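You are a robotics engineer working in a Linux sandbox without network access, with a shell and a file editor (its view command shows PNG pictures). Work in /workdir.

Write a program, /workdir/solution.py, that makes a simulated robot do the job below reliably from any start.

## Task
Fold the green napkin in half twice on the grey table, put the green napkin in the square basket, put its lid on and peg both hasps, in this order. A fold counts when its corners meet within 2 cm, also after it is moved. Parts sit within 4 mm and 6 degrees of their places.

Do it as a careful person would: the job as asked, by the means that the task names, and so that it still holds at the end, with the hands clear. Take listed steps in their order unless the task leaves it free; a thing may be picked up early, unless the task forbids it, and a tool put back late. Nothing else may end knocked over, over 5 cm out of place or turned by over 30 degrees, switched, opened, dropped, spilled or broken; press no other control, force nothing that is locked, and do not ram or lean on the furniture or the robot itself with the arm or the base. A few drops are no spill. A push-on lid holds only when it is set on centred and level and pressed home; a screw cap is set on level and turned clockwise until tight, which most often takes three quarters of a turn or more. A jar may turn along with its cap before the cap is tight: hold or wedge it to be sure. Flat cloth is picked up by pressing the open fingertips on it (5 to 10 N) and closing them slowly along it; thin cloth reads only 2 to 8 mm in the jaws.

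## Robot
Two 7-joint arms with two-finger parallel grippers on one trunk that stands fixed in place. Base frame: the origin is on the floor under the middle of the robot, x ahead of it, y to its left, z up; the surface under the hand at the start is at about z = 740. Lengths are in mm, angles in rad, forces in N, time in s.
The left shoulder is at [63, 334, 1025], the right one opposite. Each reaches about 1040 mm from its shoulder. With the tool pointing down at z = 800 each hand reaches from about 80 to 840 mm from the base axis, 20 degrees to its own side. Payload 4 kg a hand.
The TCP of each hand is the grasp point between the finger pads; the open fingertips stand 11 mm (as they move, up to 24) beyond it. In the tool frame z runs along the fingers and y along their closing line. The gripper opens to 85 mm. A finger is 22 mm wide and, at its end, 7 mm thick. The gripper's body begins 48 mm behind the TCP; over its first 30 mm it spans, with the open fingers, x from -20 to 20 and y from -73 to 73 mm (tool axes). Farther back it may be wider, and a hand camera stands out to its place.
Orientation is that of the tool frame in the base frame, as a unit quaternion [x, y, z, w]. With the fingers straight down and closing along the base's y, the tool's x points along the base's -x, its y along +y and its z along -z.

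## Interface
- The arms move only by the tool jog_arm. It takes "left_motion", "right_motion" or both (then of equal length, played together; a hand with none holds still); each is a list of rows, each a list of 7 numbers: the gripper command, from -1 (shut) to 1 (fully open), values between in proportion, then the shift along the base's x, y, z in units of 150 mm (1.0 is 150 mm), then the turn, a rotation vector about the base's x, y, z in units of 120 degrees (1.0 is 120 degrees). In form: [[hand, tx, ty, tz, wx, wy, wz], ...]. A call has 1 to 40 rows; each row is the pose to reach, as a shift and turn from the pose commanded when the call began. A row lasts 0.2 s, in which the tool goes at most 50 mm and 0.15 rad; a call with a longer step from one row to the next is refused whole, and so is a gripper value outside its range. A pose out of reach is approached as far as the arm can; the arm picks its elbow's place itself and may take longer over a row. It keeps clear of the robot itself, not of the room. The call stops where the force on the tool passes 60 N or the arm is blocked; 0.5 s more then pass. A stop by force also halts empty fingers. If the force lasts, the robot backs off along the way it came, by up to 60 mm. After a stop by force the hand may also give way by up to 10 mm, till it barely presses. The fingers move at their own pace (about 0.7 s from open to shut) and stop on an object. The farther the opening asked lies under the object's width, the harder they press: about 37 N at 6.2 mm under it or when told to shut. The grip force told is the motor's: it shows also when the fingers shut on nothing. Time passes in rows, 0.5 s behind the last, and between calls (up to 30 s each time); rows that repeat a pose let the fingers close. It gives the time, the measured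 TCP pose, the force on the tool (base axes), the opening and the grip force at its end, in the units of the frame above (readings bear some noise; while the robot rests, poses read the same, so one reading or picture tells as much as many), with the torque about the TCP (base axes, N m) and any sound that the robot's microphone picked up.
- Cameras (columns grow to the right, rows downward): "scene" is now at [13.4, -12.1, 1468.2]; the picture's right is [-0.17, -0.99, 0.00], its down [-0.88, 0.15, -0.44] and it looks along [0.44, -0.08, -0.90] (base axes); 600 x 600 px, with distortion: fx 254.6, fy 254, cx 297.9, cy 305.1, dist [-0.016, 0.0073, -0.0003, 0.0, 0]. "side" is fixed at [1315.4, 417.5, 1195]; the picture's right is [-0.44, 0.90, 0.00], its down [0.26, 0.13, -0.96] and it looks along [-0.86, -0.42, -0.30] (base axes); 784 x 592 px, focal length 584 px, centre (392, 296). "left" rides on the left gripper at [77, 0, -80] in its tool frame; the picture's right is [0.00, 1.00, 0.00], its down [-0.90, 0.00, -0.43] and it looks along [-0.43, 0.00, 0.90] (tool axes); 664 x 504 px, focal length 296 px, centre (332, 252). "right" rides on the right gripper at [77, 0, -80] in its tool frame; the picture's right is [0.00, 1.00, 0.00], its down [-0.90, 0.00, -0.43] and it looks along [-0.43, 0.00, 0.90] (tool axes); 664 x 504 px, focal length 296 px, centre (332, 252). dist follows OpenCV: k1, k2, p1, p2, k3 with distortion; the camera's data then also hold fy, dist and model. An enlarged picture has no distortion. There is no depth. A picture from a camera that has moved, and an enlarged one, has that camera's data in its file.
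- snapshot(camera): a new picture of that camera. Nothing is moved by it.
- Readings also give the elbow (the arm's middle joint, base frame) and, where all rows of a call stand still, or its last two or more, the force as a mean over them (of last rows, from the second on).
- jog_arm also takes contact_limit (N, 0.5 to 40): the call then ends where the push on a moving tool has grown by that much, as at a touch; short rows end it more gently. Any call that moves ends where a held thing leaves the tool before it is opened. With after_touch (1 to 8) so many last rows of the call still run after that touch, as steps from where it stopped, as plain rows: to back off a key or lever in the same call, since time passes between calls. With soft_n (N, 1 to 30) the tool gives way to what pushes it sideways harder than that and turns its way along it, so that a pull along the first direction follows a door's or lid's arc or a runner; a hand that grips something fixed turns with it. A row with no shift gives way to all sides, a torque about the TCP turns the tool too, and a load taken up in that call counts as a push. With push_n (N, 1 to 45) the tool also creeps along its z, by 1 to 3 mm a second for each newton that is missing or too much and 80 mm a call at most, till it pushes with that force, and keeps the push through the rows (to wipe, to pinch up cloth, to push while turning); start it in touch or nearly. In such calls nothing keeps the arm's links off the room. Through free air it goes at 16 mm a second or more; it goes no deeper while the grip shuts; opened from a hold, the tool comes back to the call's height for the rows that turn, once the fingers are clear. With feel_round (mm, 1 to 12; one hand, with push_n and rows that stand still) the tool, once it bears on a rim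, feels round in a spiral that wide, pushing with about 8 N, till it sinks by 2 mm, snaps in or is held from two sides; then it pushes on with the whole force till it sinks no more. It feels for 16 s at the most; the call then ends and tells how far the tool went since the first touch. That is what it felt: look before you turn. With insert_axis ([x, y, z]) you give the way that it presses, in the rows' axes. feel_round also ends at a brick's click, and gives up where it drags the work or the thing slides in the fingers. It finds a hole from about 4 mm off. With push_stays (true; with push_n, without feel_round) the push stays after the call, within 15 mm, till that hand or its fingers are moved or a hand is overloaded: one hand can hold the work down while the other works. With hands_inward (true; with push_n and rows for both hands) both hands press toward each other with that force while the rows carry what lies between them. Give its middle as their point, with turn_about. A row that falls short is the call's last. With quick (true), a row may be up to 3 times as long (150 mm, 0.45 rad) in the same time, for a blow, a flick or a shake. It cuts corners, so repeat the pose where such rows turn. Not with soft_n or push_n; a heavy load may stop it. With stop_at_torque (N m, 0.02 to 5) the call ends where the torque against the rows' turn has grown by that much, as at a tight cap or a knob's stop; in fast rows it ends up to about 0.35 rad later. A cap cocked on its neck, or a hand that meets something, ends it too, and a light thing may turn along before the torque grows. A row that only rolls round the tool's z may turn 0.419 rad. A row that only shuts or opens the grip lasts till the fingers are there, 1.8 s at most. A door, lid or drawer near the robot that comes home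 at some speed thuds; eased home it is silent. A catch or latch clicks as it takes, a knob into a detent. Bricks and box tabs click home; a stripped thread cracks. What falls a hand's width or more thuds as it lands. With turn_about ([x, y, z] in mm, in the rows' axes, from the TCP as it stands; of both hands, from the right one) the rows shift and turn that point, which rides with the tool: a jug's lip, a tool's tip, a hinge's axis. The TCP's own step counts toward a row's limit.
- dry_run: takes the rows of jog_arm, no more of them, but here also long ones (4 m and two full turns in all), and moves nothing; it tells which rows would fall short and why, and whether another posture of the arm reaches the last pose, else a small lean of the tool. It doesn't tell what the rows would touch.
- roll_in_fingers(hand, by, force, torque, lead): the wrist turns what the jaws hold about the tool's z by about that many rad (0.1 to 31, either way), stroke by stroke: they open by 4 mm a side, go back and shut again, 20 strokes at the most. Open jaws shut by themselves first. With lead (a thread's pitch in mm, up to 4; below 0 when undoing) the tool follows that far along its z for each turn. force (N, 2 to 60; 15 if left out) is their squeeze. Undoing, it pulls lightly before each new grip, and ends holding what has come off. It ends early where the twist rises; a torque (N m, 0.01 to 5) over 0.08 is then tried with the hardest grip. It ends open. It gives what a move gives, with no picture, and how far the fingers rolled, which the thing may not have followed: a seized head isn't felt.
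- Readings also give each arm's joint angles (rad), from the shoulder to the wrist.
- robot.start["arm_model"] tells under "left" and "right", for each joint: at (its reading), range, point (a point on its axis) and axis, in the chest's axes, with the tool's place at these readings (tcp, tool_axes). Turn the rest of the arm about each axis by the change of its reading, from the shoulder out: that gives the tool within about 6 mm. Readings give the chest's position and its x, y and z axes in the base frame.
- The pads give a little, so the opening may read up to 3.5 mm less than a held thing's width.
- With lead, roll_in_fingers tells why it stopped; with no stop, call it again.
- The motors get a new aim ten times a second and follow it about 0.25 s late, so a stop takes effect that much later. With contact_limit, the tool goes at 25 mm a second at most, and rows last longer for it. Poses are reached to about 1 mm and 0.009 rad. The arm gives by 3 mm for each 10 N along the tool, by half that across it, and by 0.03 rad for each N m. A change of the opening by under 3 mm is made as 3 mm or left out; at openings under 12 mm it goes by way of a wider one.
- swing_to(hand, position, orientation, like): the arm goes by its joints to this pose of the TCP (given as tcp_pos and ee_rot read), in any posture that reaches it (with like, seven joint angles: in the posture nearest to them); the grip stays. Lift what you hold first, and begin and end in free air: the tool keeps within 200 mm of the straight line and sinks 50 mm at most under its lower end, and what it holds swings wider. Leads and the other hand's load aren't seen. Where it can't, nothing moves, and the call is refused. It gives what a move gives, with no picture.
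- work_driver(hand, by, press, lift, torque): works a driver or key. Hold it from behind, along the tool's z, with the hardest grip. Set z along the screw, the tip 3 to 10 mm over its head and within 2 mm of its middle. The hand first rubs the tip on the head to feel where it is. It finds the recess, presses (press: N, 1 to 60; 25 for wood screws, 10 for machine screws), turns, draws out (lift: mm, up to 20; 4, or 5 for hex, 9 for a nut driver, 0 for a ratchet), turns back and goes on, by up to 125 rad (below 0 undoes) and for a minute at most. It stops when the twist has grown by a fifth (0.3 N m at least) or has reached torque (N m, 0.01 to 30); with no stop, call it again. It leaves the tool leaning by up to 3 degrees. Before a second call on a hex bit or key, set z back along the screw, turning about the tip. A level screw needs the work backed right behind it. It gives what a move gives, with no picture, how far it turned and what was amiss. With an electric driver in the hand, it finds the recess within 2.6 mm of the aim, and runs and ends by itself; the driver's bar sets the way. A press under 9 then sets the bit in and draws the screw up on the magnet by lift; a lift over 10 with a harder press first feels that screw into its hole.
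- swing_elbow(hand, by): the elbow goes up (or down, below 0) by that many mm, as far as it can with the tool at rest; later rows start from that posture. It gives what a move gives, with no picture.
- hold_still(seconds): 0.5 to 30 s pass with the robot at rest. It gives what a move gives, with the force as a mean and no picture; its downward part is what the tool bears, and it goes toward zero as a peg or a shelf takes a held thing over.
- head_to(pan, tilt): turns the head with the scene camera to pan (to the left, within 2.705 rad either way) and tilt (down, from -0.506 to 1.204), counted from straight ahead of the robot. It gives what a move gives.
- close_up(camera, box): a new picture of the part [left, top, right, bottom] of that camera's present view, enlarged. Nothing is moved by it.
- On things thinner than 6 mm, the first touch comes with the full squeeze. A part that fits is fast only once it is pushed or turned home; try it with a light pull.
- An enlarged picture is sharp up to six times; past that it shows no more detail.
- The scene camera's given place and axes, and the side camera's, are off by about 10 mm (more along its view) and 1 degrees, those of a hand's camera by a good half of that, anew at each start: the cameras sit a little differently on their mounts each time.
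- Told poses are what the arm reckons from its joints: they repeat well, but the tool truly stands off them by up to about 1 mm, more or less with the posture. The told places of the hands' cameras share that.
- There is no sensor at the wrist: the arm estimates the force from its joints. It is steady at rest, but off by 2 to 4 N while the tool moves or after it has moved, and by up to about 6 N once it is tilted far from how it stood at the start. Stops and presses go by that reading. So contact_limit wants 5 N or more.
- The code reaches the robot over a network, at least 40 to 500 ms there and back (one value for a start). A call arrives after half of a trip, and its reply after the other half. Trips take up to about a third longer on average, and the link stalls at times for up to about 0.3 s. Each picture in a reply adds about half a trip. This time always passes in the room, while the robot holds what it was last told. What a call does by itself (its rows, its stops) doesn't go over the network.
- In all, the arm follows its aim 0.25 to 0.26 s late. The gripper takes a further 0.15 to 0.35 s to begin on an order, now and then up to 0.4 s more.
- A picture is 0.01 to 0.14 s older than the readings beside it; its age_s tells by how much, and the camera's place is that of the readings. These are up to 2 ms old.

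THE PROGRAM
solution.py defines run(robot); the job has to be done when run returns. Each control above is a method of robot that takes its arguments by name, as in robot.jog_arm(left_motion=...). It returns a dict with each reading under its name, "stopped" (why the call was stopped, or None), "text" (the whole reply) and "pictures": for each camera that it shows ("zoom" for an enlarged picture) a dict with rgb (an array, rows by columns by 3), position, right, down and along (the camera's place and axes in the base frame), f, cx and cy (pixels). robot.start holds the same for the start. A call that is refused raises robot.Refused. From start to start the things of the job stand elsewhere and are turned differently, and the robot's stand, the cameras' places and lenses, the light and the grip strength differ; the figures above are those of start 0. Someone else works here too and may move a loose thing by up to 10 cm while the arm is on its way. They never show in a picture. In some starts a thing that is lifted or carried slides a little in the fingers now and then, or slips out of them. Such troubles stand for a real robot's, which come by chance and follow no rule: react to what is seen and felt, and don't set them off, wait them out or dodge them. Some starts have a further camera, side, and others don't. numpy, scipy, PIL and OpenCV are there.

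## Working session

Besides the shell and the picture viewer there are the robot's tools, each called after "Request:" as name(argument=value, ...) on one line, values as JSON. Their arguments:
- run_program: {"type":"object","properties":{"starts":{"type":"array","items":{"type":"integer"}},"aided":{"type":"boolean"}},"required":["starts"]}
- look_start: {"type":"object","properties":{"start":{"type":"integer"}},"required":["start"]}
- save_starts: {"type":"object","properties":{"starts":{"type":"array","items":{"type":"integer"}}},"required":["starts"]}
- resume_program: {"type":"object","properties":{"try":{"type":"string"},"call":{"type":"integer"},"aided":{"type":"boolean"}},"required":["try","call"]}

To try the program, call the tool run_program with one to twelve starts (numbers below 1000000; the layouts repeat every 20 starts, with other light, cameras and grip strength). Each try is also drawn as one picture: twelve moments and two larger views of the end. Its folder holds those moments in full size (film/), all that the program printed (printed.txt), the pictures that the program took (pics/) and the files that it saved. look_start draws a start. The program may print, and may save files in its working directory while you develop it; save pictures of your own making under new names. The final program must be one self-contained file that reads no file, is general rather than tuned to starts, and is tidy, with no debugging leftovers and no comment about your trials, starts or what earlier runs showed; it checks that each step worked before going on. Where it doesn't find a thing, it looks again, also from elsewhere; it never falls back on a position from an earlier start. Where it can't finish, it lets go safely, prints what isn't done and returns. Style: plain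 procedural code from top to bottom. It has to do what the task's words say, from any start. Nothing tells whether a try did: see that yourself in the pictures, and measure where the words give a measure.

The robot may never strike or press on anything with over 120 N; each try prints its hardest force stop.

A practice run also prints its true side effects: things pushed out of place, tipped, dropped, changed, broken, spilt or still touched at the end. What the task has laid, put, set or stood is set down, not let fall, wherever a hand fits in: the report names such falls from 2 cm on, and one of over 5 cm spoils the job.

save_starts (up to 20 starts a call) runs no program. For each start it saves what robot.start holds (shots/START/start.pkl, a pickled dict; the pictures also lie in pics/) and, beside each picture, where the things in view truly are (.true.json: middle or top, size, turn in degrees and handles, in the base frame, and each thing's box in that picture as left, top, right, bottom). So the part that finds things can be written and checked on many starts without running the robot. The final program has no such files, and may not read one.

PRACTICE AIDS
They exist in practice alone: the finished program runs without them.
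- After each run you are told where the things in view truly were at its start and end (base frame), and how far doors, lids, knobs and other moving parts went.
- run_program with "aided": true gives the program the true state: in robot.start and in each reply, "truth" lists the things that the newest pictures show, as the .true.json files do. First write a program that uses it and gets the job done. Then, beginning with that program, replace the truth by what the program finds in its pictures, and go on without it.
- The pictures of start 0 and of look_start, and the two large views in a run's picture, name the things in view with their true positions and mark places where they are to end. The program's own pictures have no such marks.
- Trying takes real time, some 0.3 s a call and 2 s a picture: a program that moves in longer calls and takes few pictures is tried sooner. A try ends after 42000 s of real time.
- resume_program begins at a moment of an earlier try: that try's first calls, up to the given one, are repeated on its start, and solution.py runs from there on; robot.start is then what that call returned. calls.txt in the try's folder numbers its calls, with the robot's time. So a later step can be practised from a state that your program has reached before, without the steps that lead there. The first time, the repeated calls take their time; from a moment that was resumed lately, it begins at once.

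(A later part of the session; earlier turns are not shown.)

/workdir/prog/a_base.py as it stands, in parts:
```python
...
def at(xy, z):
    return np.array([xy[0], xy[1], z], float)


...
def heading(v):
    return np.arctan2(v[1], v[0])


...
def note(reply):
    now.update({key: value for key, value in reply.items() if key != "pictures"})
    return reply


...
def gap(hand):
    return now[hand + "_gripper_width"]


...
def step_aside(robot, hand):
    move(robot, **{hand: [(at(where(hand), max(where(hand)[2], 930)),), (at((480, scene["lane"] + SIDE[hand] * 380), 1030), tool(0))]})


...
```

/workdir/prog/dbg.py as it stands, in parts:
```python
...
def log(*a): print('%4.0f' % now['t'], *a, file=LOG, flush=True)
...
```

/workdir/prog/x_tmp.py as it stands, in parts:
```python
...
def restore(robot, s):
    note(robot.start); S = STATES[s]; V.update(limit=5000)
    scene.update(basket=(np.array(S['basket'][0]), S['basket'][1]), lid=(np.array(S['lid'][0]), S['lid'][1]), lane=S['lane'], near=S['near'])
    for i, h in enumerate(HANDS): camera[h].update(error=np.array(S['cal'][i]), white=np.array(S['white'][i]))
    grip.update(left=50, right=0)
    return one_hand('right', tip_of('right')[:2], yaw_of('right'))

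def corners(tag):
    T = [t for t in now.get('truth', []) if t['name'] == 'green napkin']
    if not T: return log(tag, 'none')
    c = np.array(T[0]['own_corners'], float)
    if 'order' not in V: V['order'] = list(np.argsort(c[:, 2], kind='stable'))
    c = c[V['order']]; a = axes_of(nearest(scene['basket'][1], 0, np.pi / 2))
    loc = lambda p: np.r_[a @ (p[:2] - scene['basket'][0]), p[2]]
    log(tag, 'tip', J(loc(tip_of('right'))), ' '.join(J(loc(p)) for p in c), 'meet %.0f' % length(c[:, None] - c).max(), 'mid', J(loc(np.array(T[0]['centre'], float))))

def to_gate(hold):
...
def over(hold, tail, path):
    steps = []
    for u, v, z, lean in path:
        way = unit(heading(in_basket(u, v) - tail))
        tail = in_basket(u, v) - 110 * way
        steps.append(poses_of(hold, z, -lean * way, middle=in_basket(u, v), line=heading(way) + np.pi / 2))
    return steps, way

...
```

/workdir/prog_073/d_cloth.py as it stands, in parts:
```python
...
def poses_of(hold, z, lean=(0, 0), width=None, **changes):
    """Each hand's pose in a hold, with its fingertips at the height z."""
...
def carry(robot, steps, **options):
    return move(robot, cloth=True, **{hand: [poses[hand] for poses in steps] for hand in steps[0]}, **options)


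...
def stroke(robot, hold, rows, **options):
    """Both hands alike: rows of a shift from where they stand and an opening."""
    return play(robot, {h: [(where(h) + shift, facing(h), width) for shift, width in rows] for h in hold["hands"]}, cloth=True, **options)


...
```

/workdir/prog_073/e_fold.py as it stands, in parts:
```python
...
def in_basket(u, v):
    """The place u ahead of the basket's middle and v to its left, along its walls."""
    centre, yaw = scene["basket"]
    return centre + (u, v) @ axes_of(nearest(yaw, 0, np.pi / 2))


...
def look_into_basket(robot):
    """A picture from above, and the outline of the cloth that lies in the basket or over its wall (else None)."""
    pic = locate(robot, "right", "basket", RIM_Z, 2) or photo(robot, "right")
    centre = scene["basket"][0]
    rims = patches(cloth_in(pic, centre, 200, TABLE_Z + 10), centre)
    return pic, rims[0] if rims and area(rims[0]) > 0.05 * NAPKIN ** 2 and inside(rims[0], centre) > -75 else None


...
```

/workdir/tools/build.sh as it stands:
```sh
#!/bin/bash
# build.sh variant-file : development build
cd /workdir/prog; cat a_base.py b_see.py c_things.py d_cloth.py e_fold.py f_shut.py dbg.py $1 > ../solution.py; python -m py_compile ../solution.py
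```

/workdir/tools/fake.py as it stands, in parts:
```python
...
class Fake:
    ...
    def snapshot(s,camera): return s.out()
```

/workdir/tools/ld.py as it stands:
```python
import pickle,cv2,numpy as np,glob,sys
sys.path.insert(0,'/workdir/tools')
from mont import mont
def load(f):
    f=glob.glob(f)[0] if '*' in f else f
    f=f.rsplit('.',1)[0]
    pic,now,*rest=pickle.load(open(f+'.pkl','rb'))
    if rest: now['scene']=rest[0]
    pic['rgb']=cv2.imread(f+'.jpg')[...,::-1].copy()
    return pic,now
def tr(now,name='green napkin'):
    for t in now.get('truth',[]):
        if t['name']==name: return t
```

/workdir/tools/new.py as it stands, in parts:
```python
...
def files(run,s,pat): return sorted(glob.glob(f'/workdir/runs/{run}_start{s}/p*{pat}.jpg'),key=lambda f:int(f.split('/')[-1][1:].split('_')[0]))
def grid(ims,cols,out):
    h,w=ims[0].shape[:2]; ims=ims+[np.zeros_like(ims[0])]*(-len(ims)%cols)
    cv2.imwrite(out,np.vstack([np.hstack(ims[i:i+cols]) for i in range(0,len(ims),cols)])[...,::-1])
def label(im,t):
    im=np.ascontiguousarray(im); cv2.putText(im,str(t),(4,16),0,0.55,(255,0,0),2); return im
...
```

```bash
cd /workdir; cat runs/077_start100/log.txt | cut -c1-170; ls runs/077_start100 | tr '\n' ' '
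```

```text
 225 scooped tip [-22,402,742] [150,504,741] [155,507,742] [153,505,743] [162,502,746] meet 14 mid [55,443,743]
 230 gate, no picture tip [0,234,770] [54,423,741] [56,427,742] [57,424,743] [66,428,746] meet 14 mid [28,313,745]
 230 gate tip [0,234,770] [54,423,741] [56,427,742] [57,424,743] [66,428,746] meet 14 mid [28,313,745]
 236 step 0 tip [-1,190,812] [56,357,741] [59,362,742] [59,359,743] [68,363,746] meet 14 mid [29,253,757]
 238 step 1 tip [0,140,821] [61,298,741] [63,303,742] [63,300,743] [72,304,746] meet 13 mid [30,196,760]
 239 step 2 tip [-1,81,822] [55,246,741] [56,252,742] [56,249,743] [65,253,745] meet 13 mid [26,149,772]
 240 step 3 tip [0,49,818] [44,217,741] [45,222,742] [47,219,743] [56,223,745] meet 14 mid [24,124,783]
 242 step 4 tip [0,19,815] [51,177,740] [52,182,741] [53,181,742] [62,185,743] meet 14 mid [27,99,792]
 243 step 5 tip [0,0,811] [44,150,741] [43,161,741] [40,159,743] [46,160,742] meet 10 mid [26,79,792]
 244 step 6 tip [0,-17,808] [58,112,797] [56,112,802] [52,112,806] [56,108,813] meet 17 mid [28,47,764]
 245 step 7 tip [0,-36,805] [55,112,786] [53,111,791] [49,111,794] [53,110,800] meet 14 mid [26,33,762]
 246 step 8 tip [0,-52,798] [54,112,775] [53,111,780] [48,112,783] [52,112,789] meet 14 mid [26,22,759]
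 248 step 9 tip [0,-70,789] [50,112,763] [50,112,766] [44,112,769] [49,112,775] meet 12 mid [24,8,756]
 249 step 10 tip [0,-78,779] [50,112,759] [49,112,760] [44,112,761] [48,112,767] meet 8 mid [23,1,753]
 250 step 11 tip [0,-86,768] [50,111,746] [48,111,746] [44,111,747] [48,112,757] meet 11 mid [23,-3,751]
 253 end tip [-1,-96,889] [48,101,746] [46,101,746] [42,101,747] [47,103,751] meet 6 mid [22,-14,749]
calls.txt film film.png log.txt p01_left_run.jpg p01_left_run.pkl p02_left_run.jpg p02_left_run.pkl p03_left_run.jpg p03_left_run.pkl p04_left_run.jpg p04_left_run.pkl p05_left_run.jpg p05_left_run.pkl p06_left_run.jpg p06_left_run.pkl p07_left_run.jpg p07_left_run.pkl p08_left_run.jpg p08_left_run.pkl p09_left_run.jpg p09_left_run.pkl p10_left_run.jpg p10_left_run.pkl pics printed.txt solution.py 
```

```bash
cd /workdir; cat > prog/x_14.py <<'E'

def run(robot):
    hold = restore(robot, 100)
    note(robot.snapshot(camera='scene')); corners('scooped')
    steps, tail = to_gate(hold)
    more, way = over(hold, tail, ((0, 190, 812, 0), (0, 140, 822, 0), (0, 85, 820, 0), (0, 50, 795, 0), (0, 15, 772, 0), (0, -10, 770, .07), (0, -30, 769, .13), (0, -50, 768, .19), (0, -68, 767, .25), (0, -86, 766, 0.3)))
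    carry(robot, steps + more[:5], speed=150); note(robot.snapshot(camera='scene')); corners('low')
    for i, step in enumerate(more[5:]):
        carry(robot, [step], contact_limit=8)
        note(robot.snapshot(camera='scene')); corners('step %d' % i)
    stroke(robot, hold, [(at(way * w / 2, 0), w) for w in (14, 20, 20, 20)] + [(at(way * 10, z), 20) for z in (25, 50, 80, 120)])
    look_into_basket(robot); corners('end')
E
cat prog/x_states.py prog/x_14.py > prog/x_tmp.py; tools/build.sh x_tmp.py
```

```text
(no output)
```

Request:
resume_program(try="073_start100", call=110, aided=true)

```text
start 100: the program ran to its end; ended at 246 s after 16 calls; force stops 0; side effects: none; picture: runs/078_start100/film.png
truly, at the start (base frame, mm): green napkin middle [549.0, -29.0, 759.0], its own corners [[519.0, -17.0, 741.0], [460.0, -105.0, 741.0], [591.0, -159.0, 741.0], [664.0, 84.0, 741.0]], 33% lying open; grey table top [635.0, -140.0, 740.0], turned -90.0 degrees; square basket top [550.0, -334.0, 745.0], turned -77.0 degrees; plaited basket middle [550.0, -334.0, 770.0], turned -77.0 degrees; plaited lid middle [472.0, 316.0, 759.0], turned -21.0 degrees; basket peg middle [317.0, -258.0, 760.0], turned -106.0 degrees; basket peg middle [328.0, -425.0, 760.0], turned -88.0 degrees; folded blue t-shirt middle [481.0, -605.0, 771.0], turned -89.0 degrees; folded blue t-shirt middle [480.0, -613.0, 750.0], turned -91.0 degrees
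truly, at the end (base frame, mm): green napkin middle [569.0, -349.0, 751.0], its own corners [[615.0, -341.0, 748.0], [588.0, -337.0, 764.0], [557.0, -232.0, 768.0], [558.0, -242.0, 763.0]], 24% lying open; grey table top [635.0, -140.0, 740.0], turned -90.0 degrees; square basket top [550.0, -338.0, 745.0], turned -77.0 degrees; plaited basket middle [550.0, -338.0, 770.0], turned -77.0 degrees; plaited lid middle [471.0, 355.0, 759.0], turned -90.0 degrees; basket peg middle [317.0, -258.0, 760.0], turned -106.0 degrees; basket peg middle [328.0, -425.0, 760.0], turned -88.0 degrees; folded blue t-shirt middle [481.0, -605.0, 771.0], turned -89.0 degrees; folded blue t-shirt middle [480.0, -613.0, 750.0], turned -91.0 degrees
```

```bash
cd /workdir; cat runs/078_start100/log.txt | cut -c1-170; python - <<'E'
exec(open('tools/new.py').read())
a=[load(f)[0]['rgb'] for f in files('077',100,'left_run')]
b=load(files('078',100,'right*')[-1])[0]['rgb']
grid([label(im[30:330,130:530].copy(),t) for im,t in zip([a[2],a[3],a[4],a[6],a[9],b],['high 4','high 5','high 6','high 8','high 11','low end'])],3,'v/a.jpg')
E
```

```text
 225 scooped tip [-22,402,742] [150,504,741] [155,507,742] [153,505,743] [162,502,746] meet 14 mid [55,443,743]
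 232 low tip [-1,14,767] [28,159,742] [22,163,741] [17,163,741] [19,163,742] meet 11 mid [14,87,780]
 235 step 0 tip [0,-10,769] [42,71,768] [42,55,762] [38,48,750] [44,39,749] meet 37 mid [18,61,757]
 236 step 1 tip [0,-30,769] [38,84,773] [43,65,784] [46,44,759] [56,36,748] meet 57 mid [18,45,755]
 238 step 2 tip [0,-50,768] [34,96,779] [39,98,800] [46,30,766] [62,23,748] meet 94 mid [18,28,754]
 240 step 3 tip [0,-68,767] [33,104,767] [35,112,784] [39,17,764] [65,7,748] meet 115 mid [17,11,753]
 242 step 4 tip [0,-86,766] [31,98,764] [32,107,769] [39,-2,764] [63,-11,748] meet 124 mid [17,-8,752]
 246 LOCATE basket 800.0 [549.4,-338.0] 13.0 side 238.5 seen 1.00 T [550,-338,770] 13/0
 246 end tip [-54,4,1050] [30,92,763] [31,102,768] [38,-8,764] [63,-18,748] meet 125 mid [17,-15,751]
```

View /workdir/v/a.jpg

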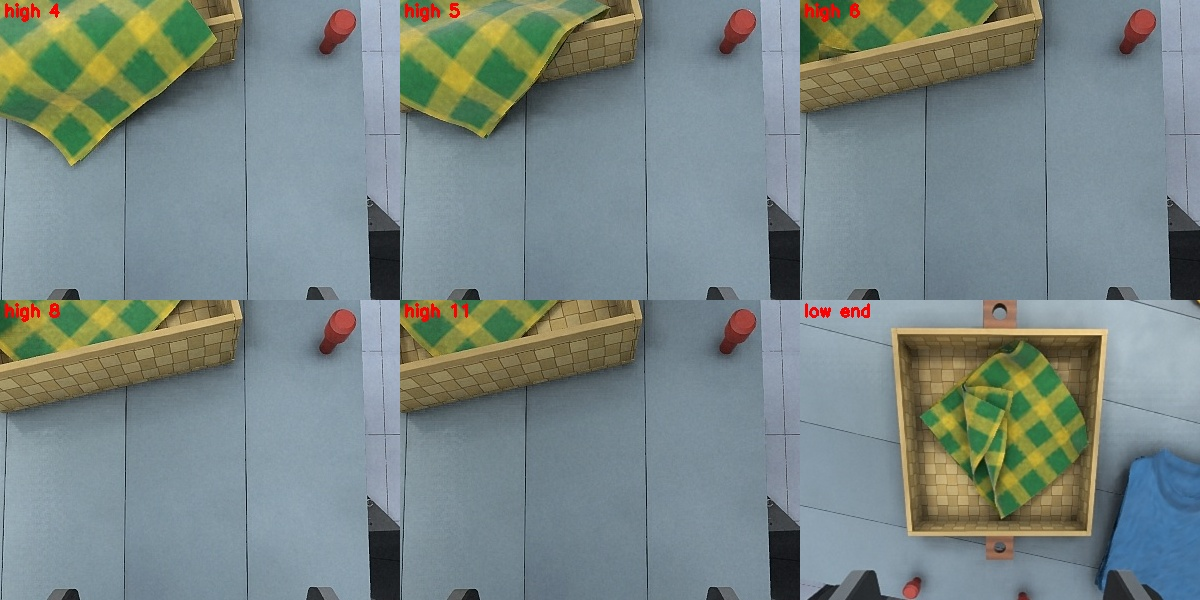

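```bash
cd /workdir; python - <<'E'
s=open('prog/x_states.py').read()
lib=s[s.index('def corners('):]
open('prog/x_haul.py','w').write(lib+'''
PATHS = dict(
    O=(150, ((0, 20, 815, 0), (0, -35, 805, 0), (0, -70, 790, 0.15))),
    S=(30, ((0, 20, 815, 0), (0, -35, 805, 0), (0, -70, 790, 0.15))),
    H=(30, ((0, 20, 832, 0), (0, -35, 825, 0), (0, -70, 800, 0.15))),
    L=(30, ((0, 20, 806, 0), (0, -35, 796, 0), (0, -70, 785, 0.15))))

def one_haul(robot, hold, steps, tail, name):
    speed, path = PATHS[name]
    more, way = over(hold, tail, ((0, 190, 812, 0), (0, 140, 822, 0), (0, 80, path[0][2] + 7, 0)) + path + ((0, -86, 768, 0.3),))
    if speed == 150:
        carry(robot, steps + more[:-1], speed=150)
    else:
        carry(robot, steps + more[:4], speed=150)
        carry(robot, more[4:5], speed=speed)
        note(robot.snapshot(camera='scene')); corners('slid ' + name)
        carry(robot, more[5:6], speed=60)
    carry(robot, more[-1:], contact_limit=8)
    note(robot.snapshot(camera='scene')); corners('END ' + name)

def again(robot, hold):
    line = heading(in_basket(0, 0) - in_basket(0, 1)) + np.pi / 2
    P = lambda u, v, z, turn=0: poses_of(hold, z, middle=in_basket(u, v), line=line + turn)
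    carry(robot, [P(0, -80, 830), P(0, -30, 930), P(0, 40, 1040), P(60, 300, 1040), P(75, 465, 1000, -.3), P(75, 465, 975, -.3), P(65, 430, 915, -.3), P(40, 350, 830, -.3), P(0, 235, 775, -.2)], speed=200)
    note(robot.snapshot(camera='scene')); corners('gate')
    return in_basket(25, 345)

def haul_trials(robot, hold, names):
    step_aside(robot, 'left')
    note(robot.snapshot(camera='scene')); corners('scooped')
    steps, tail = to_gate(hold)
    for i, name in enumerate(names):
        if i: steps, tail = [], again(robot, hold)
        one_haul(robot, hold, steps, tail, name)
        if gap('right') < 1.3: return log('LOST')
''')
open('prog/x_states.py','w').write(s[:s.index('def corners(')])
E
cat > prog/x_14.py <<'E'

def run(robot):
    haul_trials(robot, restore(robot, 100), 'SOO')
E
cat prog/x_states.py prog/x_haul.py prog/x_14.py > prog/x_tmp.py; tools/build.sh x_tmp.py
```

```text
(no output)
```

Request:
resume_program(try="073_start100", call=110, aided=true)

```text
start 100: the program ran to its end; ended at 267 s after 18 calls; force stops 0; side effects: picnic napkin is still touched; picture: runs/079_start100/film.png
truly, at the start (base frame, mm): green napkin middle [549.0, -29.0, 759.0], its own corners [[519.0, -17.0, 741.0], [460.0, -105.0, 741.0], [591.0, -159.0, 741.0], [664.0, 84.0, 741.0]], 33% lying open; grey table top [635.0, -140.0, 740.0], turned -90.0 degrees; square basket top [550.0, -334.0, 745.0], turned -77.0 degrees; plaited basket middle [550.0, -334.0, 770.0], turned -77.0 degrees; plaited lid middle [472.0, 316.0, 759.0], turned -21.0 degrees; basket peg middle [317.0, -258.0, 760.0], turned -106.0 degrees; basket peg middle [328.0, -425.0, 760.0], turned -88.0 degrees; folded blue t-shirt middle [481.0, -605.0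, 771.0], turned -89.0 degrees; folded blue t-shirt middle [480.0, -613.0, 750.0], turned -91.0 degrees
truly, at the end (base frame, mm): green napkin middle [569.0, -332.0, 751.0], its own corners [[553.0, -218.0, 762.0], [552.0, -218.0, 760.0], [574.0, -219.0, 756.0], [577.0, -238.0, 757.0]], 25% lying open; grey table top [635.0, -140.0, 740.0], turned -90.0 degrees; square basket top [550.0, -334.0, 745.0], turned -77.0 degrees; plaited basket middle [550.0, -334.0, 770.0], turned -77.0 degrees; plaited lid middle [471.0, 355.0, 759.0], turned -90.0 degrees; basket peg middle [317.0, -258.0, 760.0], turned -106.0 degrees; basket peg middle [328.0, -425.0, 760.0], turned -88.0 degrees; folded blue t-shirt middle [481.0, -605.0, 771.0], turned -89.0 degrees; folded blue t-shirt middle [480.0, -613.0, 750.0], turned -91.0 degrees; small yellow t-shirt middle [843.0, -631.0, 772.0], its own corners (two of the hem, then the upper outer ends) [[764.0, -636.0, 741.0], [836.0, -627.0, 741.0], [892.0, -729.0, 741.0], [788.0, -554.0, 741.0]], the middle of its top edge [927.0, -653.0, 745.0], 20% lying open
```

```bash
cd /workdir; cat runs/079_start100/log.txt | cut -c1-170
```

```text
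 226 scooped tip [-22,402,742] [150,504,741] [155,507,742] [153,505,743] [162,502,746] meet 14 mid [55,443,743]
 236 slid S tip [0,-35,806] [46,112,790] [45,111,795] [41,111,798] [45,110,804] meet 14 mid [24,36,763]
 240 END S tip [0,-87,767] [43,111,746] [41,111,747] [37,111,747] [41,112,754] meet 8 mid [20,-4,751]
 248 gate tip [-1,236,775] [115,372,753] [67,393,741] [80,421,741] [89,423,746] meet 61 mid [39,311,757]
 253 END O tip [0,-85,768] [58,103,764] [41,108,767] [22,112,766] [32,110,770] meet 37 mid [20,-2,751]
 261 gate tip [0,235,775] [124,375,748] [86,394,741] [102,415,751] [105,411,763] meet 46 mid [54,307,752]
 266 END O tip [-1,-85,768] [49,87,757] [50,107,756] [29,113,761] [30,112,762] meet 32 mid [20,-2,750]
```

```bash
cd /workdir; wc -l prog/*.py; cat tools/build.sh; cat prog/x_haul.py; cat prog/x_14.py
```

```text
   320 prog/a_base.py
   122 prog/b_see.py
   140 prog/c_things.py
   299 prog/d_cloth.py
    52 prog/dbg.py
   218 prog/e_fold.py
   176 prog/f_shut.py
    43 prog/v_a.py
     3 prog/v_b.py
    15 prog/x_1.py
     2 prog/x_10.py
     6 prog/x_11.py
    31 prog/x_12.py
    20 prog/x_13.py
     3 prog/x_14.py
    22 prog/x_2.py
    26 prog/x_3.py
    18 prog/x_4.py
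    15 prog/x_5.py
    17 prog/x_6.py
    14 prog/x_7.py
    17 prog/x_8.py
     5 prog/x_9.py
    63 prog/x_haul.py
   193 prog/x_lib.py
    12 prog/x_states.py
    78 prog/x_tmp.py
  1930 total
#!/bin/bash
# build.sh variant-file : development build
cd /workdir/prog; cat a_base.py b_see.py c_things.py d_cloth.py e_fold.py f_shut.py dbg.py $1 > ../solution.py; python -m py_compile ../solution.py
def corners(tag):
    T = [t for t in now.get('truth', []) if t['name'] == 'green napkin']
    if not T: return log(tag, 'none')
    c = np.array(T[0]['own_corners'], float)
    if 'order' not in V: V['order'] = list(np.argsort(c[:, 2], kind='stable'))
    c = c[V['order']]; a = axes_of(nearest(scene['basket'][1], 0, np.pi / 2))
    loc = lambda p: np.r_[a @ (p[:2] - scene['basket'][0]), p[2]]
    log(tag, 'tip', J(loc(tip_of('right'))), ' '.join(J(loc(p)) for p in c), 'meet %.0f' % length(c[:, None] - c).max(), 'mid', J(loc(np.array(T[0]['centre'], float))))

def to_gate(hold):
    trail = 110
    first, last = unit(hold["line"] - np.pi / 2), in_basket(0, 0) - in_basket(0, 1)
    start, gate = hold["middle"] - trail * first, in_basket(0, 235 + trail)
    knots = np.array([start, start + first * length(gate - start) / 4, gate - last * length(gate - start) / 4, gate])
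    steps, tail = [poses_of(hold, 765)], start
    for s in np.linspace(0, 1, 21)[1:]:
        tail = np.array([(1 - s) ** 3, 3 * s * (1 - s) ** 2, 3 * s * s * (1 - s), s ** 3]) @ knots
        way = heading(np.array([(1 - s) ** 2, 2 * s * (1 - s), s * s]) @ np.diff(knots, axis=0))
        steps.append(poses_of(hold, 765 + 10 * s ** 4, middle=tail + trail * unit(way), line=way + np.pi / 2))
    return steps, tail

def over(hold, tail, path):
    steps = []
    for u, v, z, lean in path:
        way = unit(heading(in_basket(u, v) - tail))
        tail = in_basket(u, v) - 110 * way
        steps.append(poses_of(hold, z, -lean * way, middle=in_basket(u, v), line=heading(way) + np.pi / 2))
    return steps, way

PATHS = dict(
    O=(150, ((0, 20, 815, 0), (0, -35, 805, 0), (0, -70, 790, 0.15))),
    S=(30, ((0, 20, 815, 0), (0, -35, 805, 0), (0, -70, 790, 0.15))),
    H=(30, ((0, 20, 832, 0), (0, -35, 825, 0), (0, -70, 800, 0.15))),
    L=(30, ((0, 20, 806, 0), (0, -35, 796, 0), (0, -70, 785, 0.15))))

def one_haul(robot, hold, steps, tail, name):
    speed, path = PATHS[name]
    more, way = over(hold, tail, ((0, 190, 812, 0), (0, 140, 822, 0), (0, 80, path[0][2] + 7, 0)) + path + ((0, -86, 768, 0.3),))
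    if speed == 150:
        carry(robot, steps + more[:-1], speed=150)
    else:
        carry(robot, steps + more[:4], speed=150)
        carry(robot, more[4:5], speed=speed)
        note(robot.snapshot(camera='scene')); corners('slid ' + name)
        carry(robot, more[5:6], speed=60)
    carry(robot, more[-1:], contact_limit=8)
    note(robot.snapshot(camera='scene')); corners('END ' + name)

def again(robot, hold):
    line = heading(in_basket(0, 0) - in_basket(0, 1)) + np.pi / 2
    P = lambda u, v, z, turn=0: poses_of(hold, z, middle=in_basket(u, v), line=line + turn)
    carry(robot, [P(0, -80, 830), P(0, -30, 930), P(0, 40, 1040), P(60, 300, 1040), P(75, 465, 1000, -.3), P(75, 465, 975, -.3), P(65, 430, 915, -.3), P(40, 350, 830, -.3), P(0, 235, 775, -.2)], speed=200)
    note(robot.snapshot(camera='scene')); corners('gate')
    return in_basket(25, 345)

def haul_trials(robot, hold, names):
    step_aside(robot, 'left')
    note(robot.snapshot(camera='scene')); corners('scooped')
    steps, tail = to_gate(hold)
    for i, name in enumerate(names):
        if i: steps, tail = [], again(robot, hold)
        one_haul(robot, hold, steps, tail, name)
        if gap('right') < 1.3: return log('LOST')

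def run(robot):
    haul_trials(robot, restore(robot, 100), 'SOO')
```

```bash
cd /workdir; cat prog/e_fold.py
```

```text
# ---------------------------------------------------------------- folding the napkin and stowing it

def in_basket(u, v):
    """The place u ahead of the basket's middle and v to its left, along its walls."""
    centre, yaw = scene["basket"]
    return centre + (u, v) @ axes_of(nearest(yaw, 0, np.pi / 2))


def fold_across(robot, middles):
    """Lifts the napkin by the middles of its side edges and lays it down doubled, the fold nearest. Gives the hold."""
    across = unit(heading(middles[3] - middles[1]))
    hold = two_hands(middles[3] - 19 * across, middles[1] + 19 * across)
    if not pinch(robot, hold, 52):
        return None
    end = np.array([np.clip(in_basket(0, 345)[0] - 45, 430, 540), scene["lane"]])
    carry(robot, [poses_of(hold, 770), poses_of(hold, 840)])
    bring(robot, hold, 840, end + (290, 0), np.pi / 2, 930)
    hold["span"] += 2
    path = ((285, 914, 0), (180, 890, 0.1), (85, 825, 0.35), (0, 753, FOLD_LEAN))
    carry(robot, [poses_of(hold, z, (-lean, 0), middle=end + (x, 0)) for x, z, lean in path], speed=200)
    hold["middle"] = end
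    if not holds_cloth(hold):
        let_go(robot, hold)
        return None
    return hold


def roll(robot, pivot, radius):
    """The right hand carries its end of the fold round the fold's middle: from the right, low over the cloth, to the left."""
    poses, tilt = [], 0.25
    for angle in np.linspace(0, np.pi - 0.08, 25)[1:]:
        ray = np.array([np.sin(angle) * np.cos(tilt), -np.cos(angle), np.sin(angle) * np.sin(tilt)])
        down = np.array([np.tan(FOLD_LEAN), 0, -1])
        down -= (down @ ray) * ray
        down /= length(down)
        poses.append(pose("right", at(pivot, 786) + (radius + 1.3 * angle) * ray + 33 * down, Rotation.from_matrix(np.c_[ray, np.cross(down, ray), down])))
    move(robot, cloth=True, speed=200, right=poses)


def fold_twice(robot, corners, middles, pattern, slack):
    """Makes both folds, the second only if the corners meet after the first. Gives how many were made."""
    set_order(corners)  #D
    middles = middles - FOLD_SHIFT * unit(lie_of(corners))
    hold = fold_across(robot, middles)
    if hold is None:
        return 0
    pivot = hold["middle"] - (20, 0)
    expected = hold["middle"] + (155 + FOLD_SHIFT, (corners[0] - middles[[1, 3]].mean(0)) @ unit(heading(middles[3] - middles[1])))
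    set_free(robot, "left")
    move(robot, left=[pose("left", at(pivot + (130, 330), 940), tool(0, (0, 0.45))) + (85,)])
    pic = photo(robot, "left")
    top, contrast = on_pattern(pic, expected, 0, CORNERS[0] * NAPKIN / 2, pattern, TABLE_Z + 4)
    rims = patches(cloth_in(pic, expected, 120, TABLE_Z + 3), expected)
    beyond = rims[0].max(0) - top if rims else np.full(2, np.inf)
    log('FOLD1 top', J(top), 'off', J(top - expected), 'beyond', J(beyond), 'contrast %.2f' % contrast, truth('napkin'))  #D
    if contrast < 0.06 or length(top - expected) > 13 + slack or not -5 < beyond.min() <= beyond.max() < 14 + slack:
        set_free(robot, "right")
        return 1
    roll(robot, pivot, hold["span"] / 2)
    set_free(robot, "right")
    move(robot, right=[pose("right", at(tip_of("right") - (0, 70, 0), 900), facing("right"))])
    return 2


def corners_meet(pic, rim, ahead, pattern, level, limit):
    """Whether the outline is that of the folded packet, with no layer standing out far beyond the top one's corner."""
    outline = corners_of(rim, ahead)
    lie = lie_of(outline)
    top, contrast = on_pattern(pic, outline[0] - 8 * unit(lie + np.pi / 4), lie + np.pi, CORNERS[2] * NAPKIN / 2, pattern, level + 7)
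    share, near = area(rim) / (NAPKIN / 2) ** 2, rim[length(rim - top) < 50]
    log('PACKET share %.2f contrast %.2f' % (share, contrast), 'top', J(top), 'lie %.2f' % lie, 'tip %.0f' % inside(rim, top), 'beyond', J(((near - top) @ axes_of(lie).T).max(0)) if len(near) else None, meet(lie))  #D
    if not 0.8 < share < 1.25 or contrast < 0.06 or inside(rim, top) < -0.65 * limit:
        return False
    return length(((near - top) @ axes_of(lie).T).max(0)) < limit


def square_up(robot, outline, ahead):
    """Presses lightly on the packet in the basket, and so slides it to the middle and turns its far edge toward ahead."""
    centre, goal, turn = outline.mean(0), in_basket(0, 0), nearest(ahead - lie_of(outline), 0, 2 * np.pi)
    hold = one_hand("right", centre, (bearing("right", centre) + bearing("right", goal) - turn) / 2)
    top = TABLE_Z + 15 - shortening(85)
    if not carry(robot, [poses_of(hold, top + z, width=85) for z in (90, 30, 0)]):
        shares = np.linspace(0, 1, int(max(abs(turn) / 0.1, length(goal - centre) / 15)) + 2)
        poses = [poses_of(hold, top, middle=centre + s * (goal - centre), line=hold["line"] + s * turn)["right"] for s in np.r_[0, 0, 0, shares, 1]]
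        play(robot, {"right": [(pos - poses[0][0] + where("right"), rot, 85) for pos, rot, _ in poses]}, cloth=True, push_n=6)
    rep('SLID', ['right'])  #D
    stroke(robot, hold, [(z * UP, 85) for z in (20, 45, 90)])


def scoop(robot, rim, outline, depth):
    """Takes all four layers at the packet's closed corner: one finger pins them while the other raises the corner against it."""
    inward = unit(heading(outline[0] - outline[2]))
    pinned = outline[2] + (((rim - outline[2]) @ inward).min() + depth) * inward
    hold = one_hand("right", pinned, heading(inward) - np.pi / 2)

    def at_opening(width):
        return poses_of(hold, TABLE_Z - shortening(width), middle=pinned - width / 2 * inward)["right"][:2]

    wide = depth + 12
    first, rot = at_opening(wide)
    if not move(robot, right=[(first + z * UP, rot, wide) for z in (80, 40, 4)]):
        widths = np.r_[[wide] * 4, np.arange(wide, 7, -4), 4, 0, 0, 0]
        rows = [(at_opening(max(width, 4))[0] - first + where("right"), rot, order) for width, order in zip(widths, np.r_[widths[1:], 0])]
        play(robot, {"right": rows}, cloth=True, push_n=8)
        if gap("right") > 9:
            note(robot.hold_still(seconds=1))
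    rep('SCOOP %d' % depth, ['right'])  #D
    hold["middle"] = tip_of("right")[:2]
    if 2.2 < gap("right") < 15:
        return hold
    let_go(robot, hold)
    return None


def haul(robot, hold):
    """Draws the packet corner first over the middle of the basket's left wall, and lays that corner down by the right wall."""
    trail = 110
    first, last = unit(hold["line"] - np.pi / 2), in_basket(0, 0) - in_basket(0, 1)
    start, gate = hold["middle"] - trail * first, in_basket(0, 235 + trail)
    knots = np.array([start, start + first * length(gate - start) / 4, gate - last * length(gate - start) / 4, gate])
    steps, tail = [poses_of(hold, 765)], start
    for s in np.linspace(0, 1, 21)[1:]:
        tail = np.array([(1 - s) ** 3, 3 * s * (1 - s) ** 2, 3 * s * s * (1 - s), s ** 3]) @ knots
        way = heading(np.array([(1 - s) ** 2, 2 * s * (1 - s), s * s]) @ np.diff(knots, axis=0))
        steps.append(poses_of(hold, 765 + 10 * s ** 4, middle=tail + trail * unit(way), line=way + np.pi / 2))
    for v, z, lean in ((190, 812, 0), (140, 822, 0), (80, 822, 0), (20, 815, 0), (-35, 805, 0), (-70, 790, 0.15), (-86, 768, 0.3)):
        way = unit(heading(in_basket(0, v) - tail))
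        tail = in_basket(0, v) - trail * way
        steps.append(poses_of(hold, z, -lean * way, middle=in_basket(0, v), line=heading(way) + np.pi / 2))
    if not carry(robot, steps[:-1], speed=150):
        carry(robot, steps[-1:], contact_limit=8)
    rep('HAULED', ['right'])  #D
    stroke(robot, hold, [(at(way * w / 2, 0), w) for w in (14, 20, 20, 20)] + [(at(way * 10, z), 20) for z in (25, 50, 80, 120)])


def look_into_basket(robot):
    """A picture from above, and the outline of the cloth that lies in the basket or over its wall (else None)."""
    pic = locate(robot, "right", "basket", RIM_Z, 2) or photo(robot, "right")
    centre = scene["basket"][0]
    rims = patches(cloth_in(pic, centre, 200, TABLE_Z + 10), centre)
    return pic, rims[0] if rims and area(rims[0]) > 0.05 * NAPKIN ** 2 and inside(rims[0], centre) > -75 else None


def lies_well(robot, pattern, slack):
    """Turns the packet square in the basket and tells if it then lies inside with its corners together."""
    for turn in (np.pi / 4, 0, 0):
        pic, rim = look_into_basket(robot)
        if rim is None:
            return False
        ahead = heading(in_basket(1, 0) - in_basket(0, 0))
        outline = corners_of(rim, ahead + turn)
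        room = min(inside(outlines(scene["basket"])[0], point) for point in rim[::5])
        log('INSIDE room %.0f lie %.2f' % (room, lie_of(outline) - ahead), J(outline.mean(0) - in_basket(0, 0)), meet(lie_of(outline)))  #D
        if not turn and room > 12:
            break
        if length(outline.mean(0) - in_basket(0, 0)) > 45:
            return False
        square_up(robot, outline, ahead)
    else:
        return False
    return corners_meet(pic, rim, ahead, pattern, TABLE_Z + 5, 16 + slack)


def fetch_out(robot):
    """Takes the napkin, if it is in the basket, by its top layer and draws it out on the table."""
    step_aside(robot, "left")
    for inset in (38, 53, 68, 30):
        rim = look_into_basket(robot)[1]
        if rim is None:
            return
        spots = [in_basket(u, v) for u in range(-45, 46, 9) for v in range(-45, 46, 9)]
        spot = max(spots, key=lambda spot: min(inside(rim, spot), inset) + 0.1 * spot.sum())
        hold = one_hand("right", spot, nearest(scene["basket"][1], 0, np.pi / 2))
        if pinch(robot, hold, 50, TABLE_Z + 7):
            hold["middle"] = spot + (-40, 60)
            carry(robot, [poses_of(hold, 900, middle=spot), poses_of(hold, 1120)])
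            draw_out(robot, hold, -1, 1120)
            return
    raise Failed("the napkin lies badly in the basket and could not be taken out")


def stow_packet(robot, pattern, slack):
    """Puts the packet in the basket and tells if it lies there with its corners together. If not, it is pulled open on the table."""
    for depth in 30, 35, 26, 42, None:
        locate_basket(robot)
        rim, views = survey(robot, 85)
        outline = corners_of(rim)
        if not (depth and inside(outlines(scene["basket"])[0], outline[2]) < -80 and corners_meet(views["left"], rim, 0, pattern, TABLE_Z, 13 + slack)):
            break
        move(robot, left=[pose("left", at((540, scene["lane"] + 300), 1000), tool(0, (0, 0.5)))])
        hold = scoop(robot, rim, outline, depth)
        if not hold:
            continue
        haul(robot, hold)
        if lies_well(robot, pattern, slack):
            return True
        fetch_out(robot)
        clear_lane(robot)
        return False
    plan = tip_hold(rim, unit(np.pi / 4), (45, 85))
    if plan:
        spread(robot, *plan)
    return False


def stow_napkin(robot):
    """Folds the napkin and puts it in the basket; begins again wherever its corners do not meet."""
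    find_edge(robot)
    liking = None
    for attempt in range(7):
        corners, middles, pattern = flatten(robot, liking)
        folds = fold_twice(robot, corners, middles, pattern, attempt)
        if folds == 2 and stow_packet(robot, pattern, attempt):
            return
        liking = toward((1, 0), 200 if folds == 1 else 0)
    raise Failed("the napkin's corners would not stay together")
```

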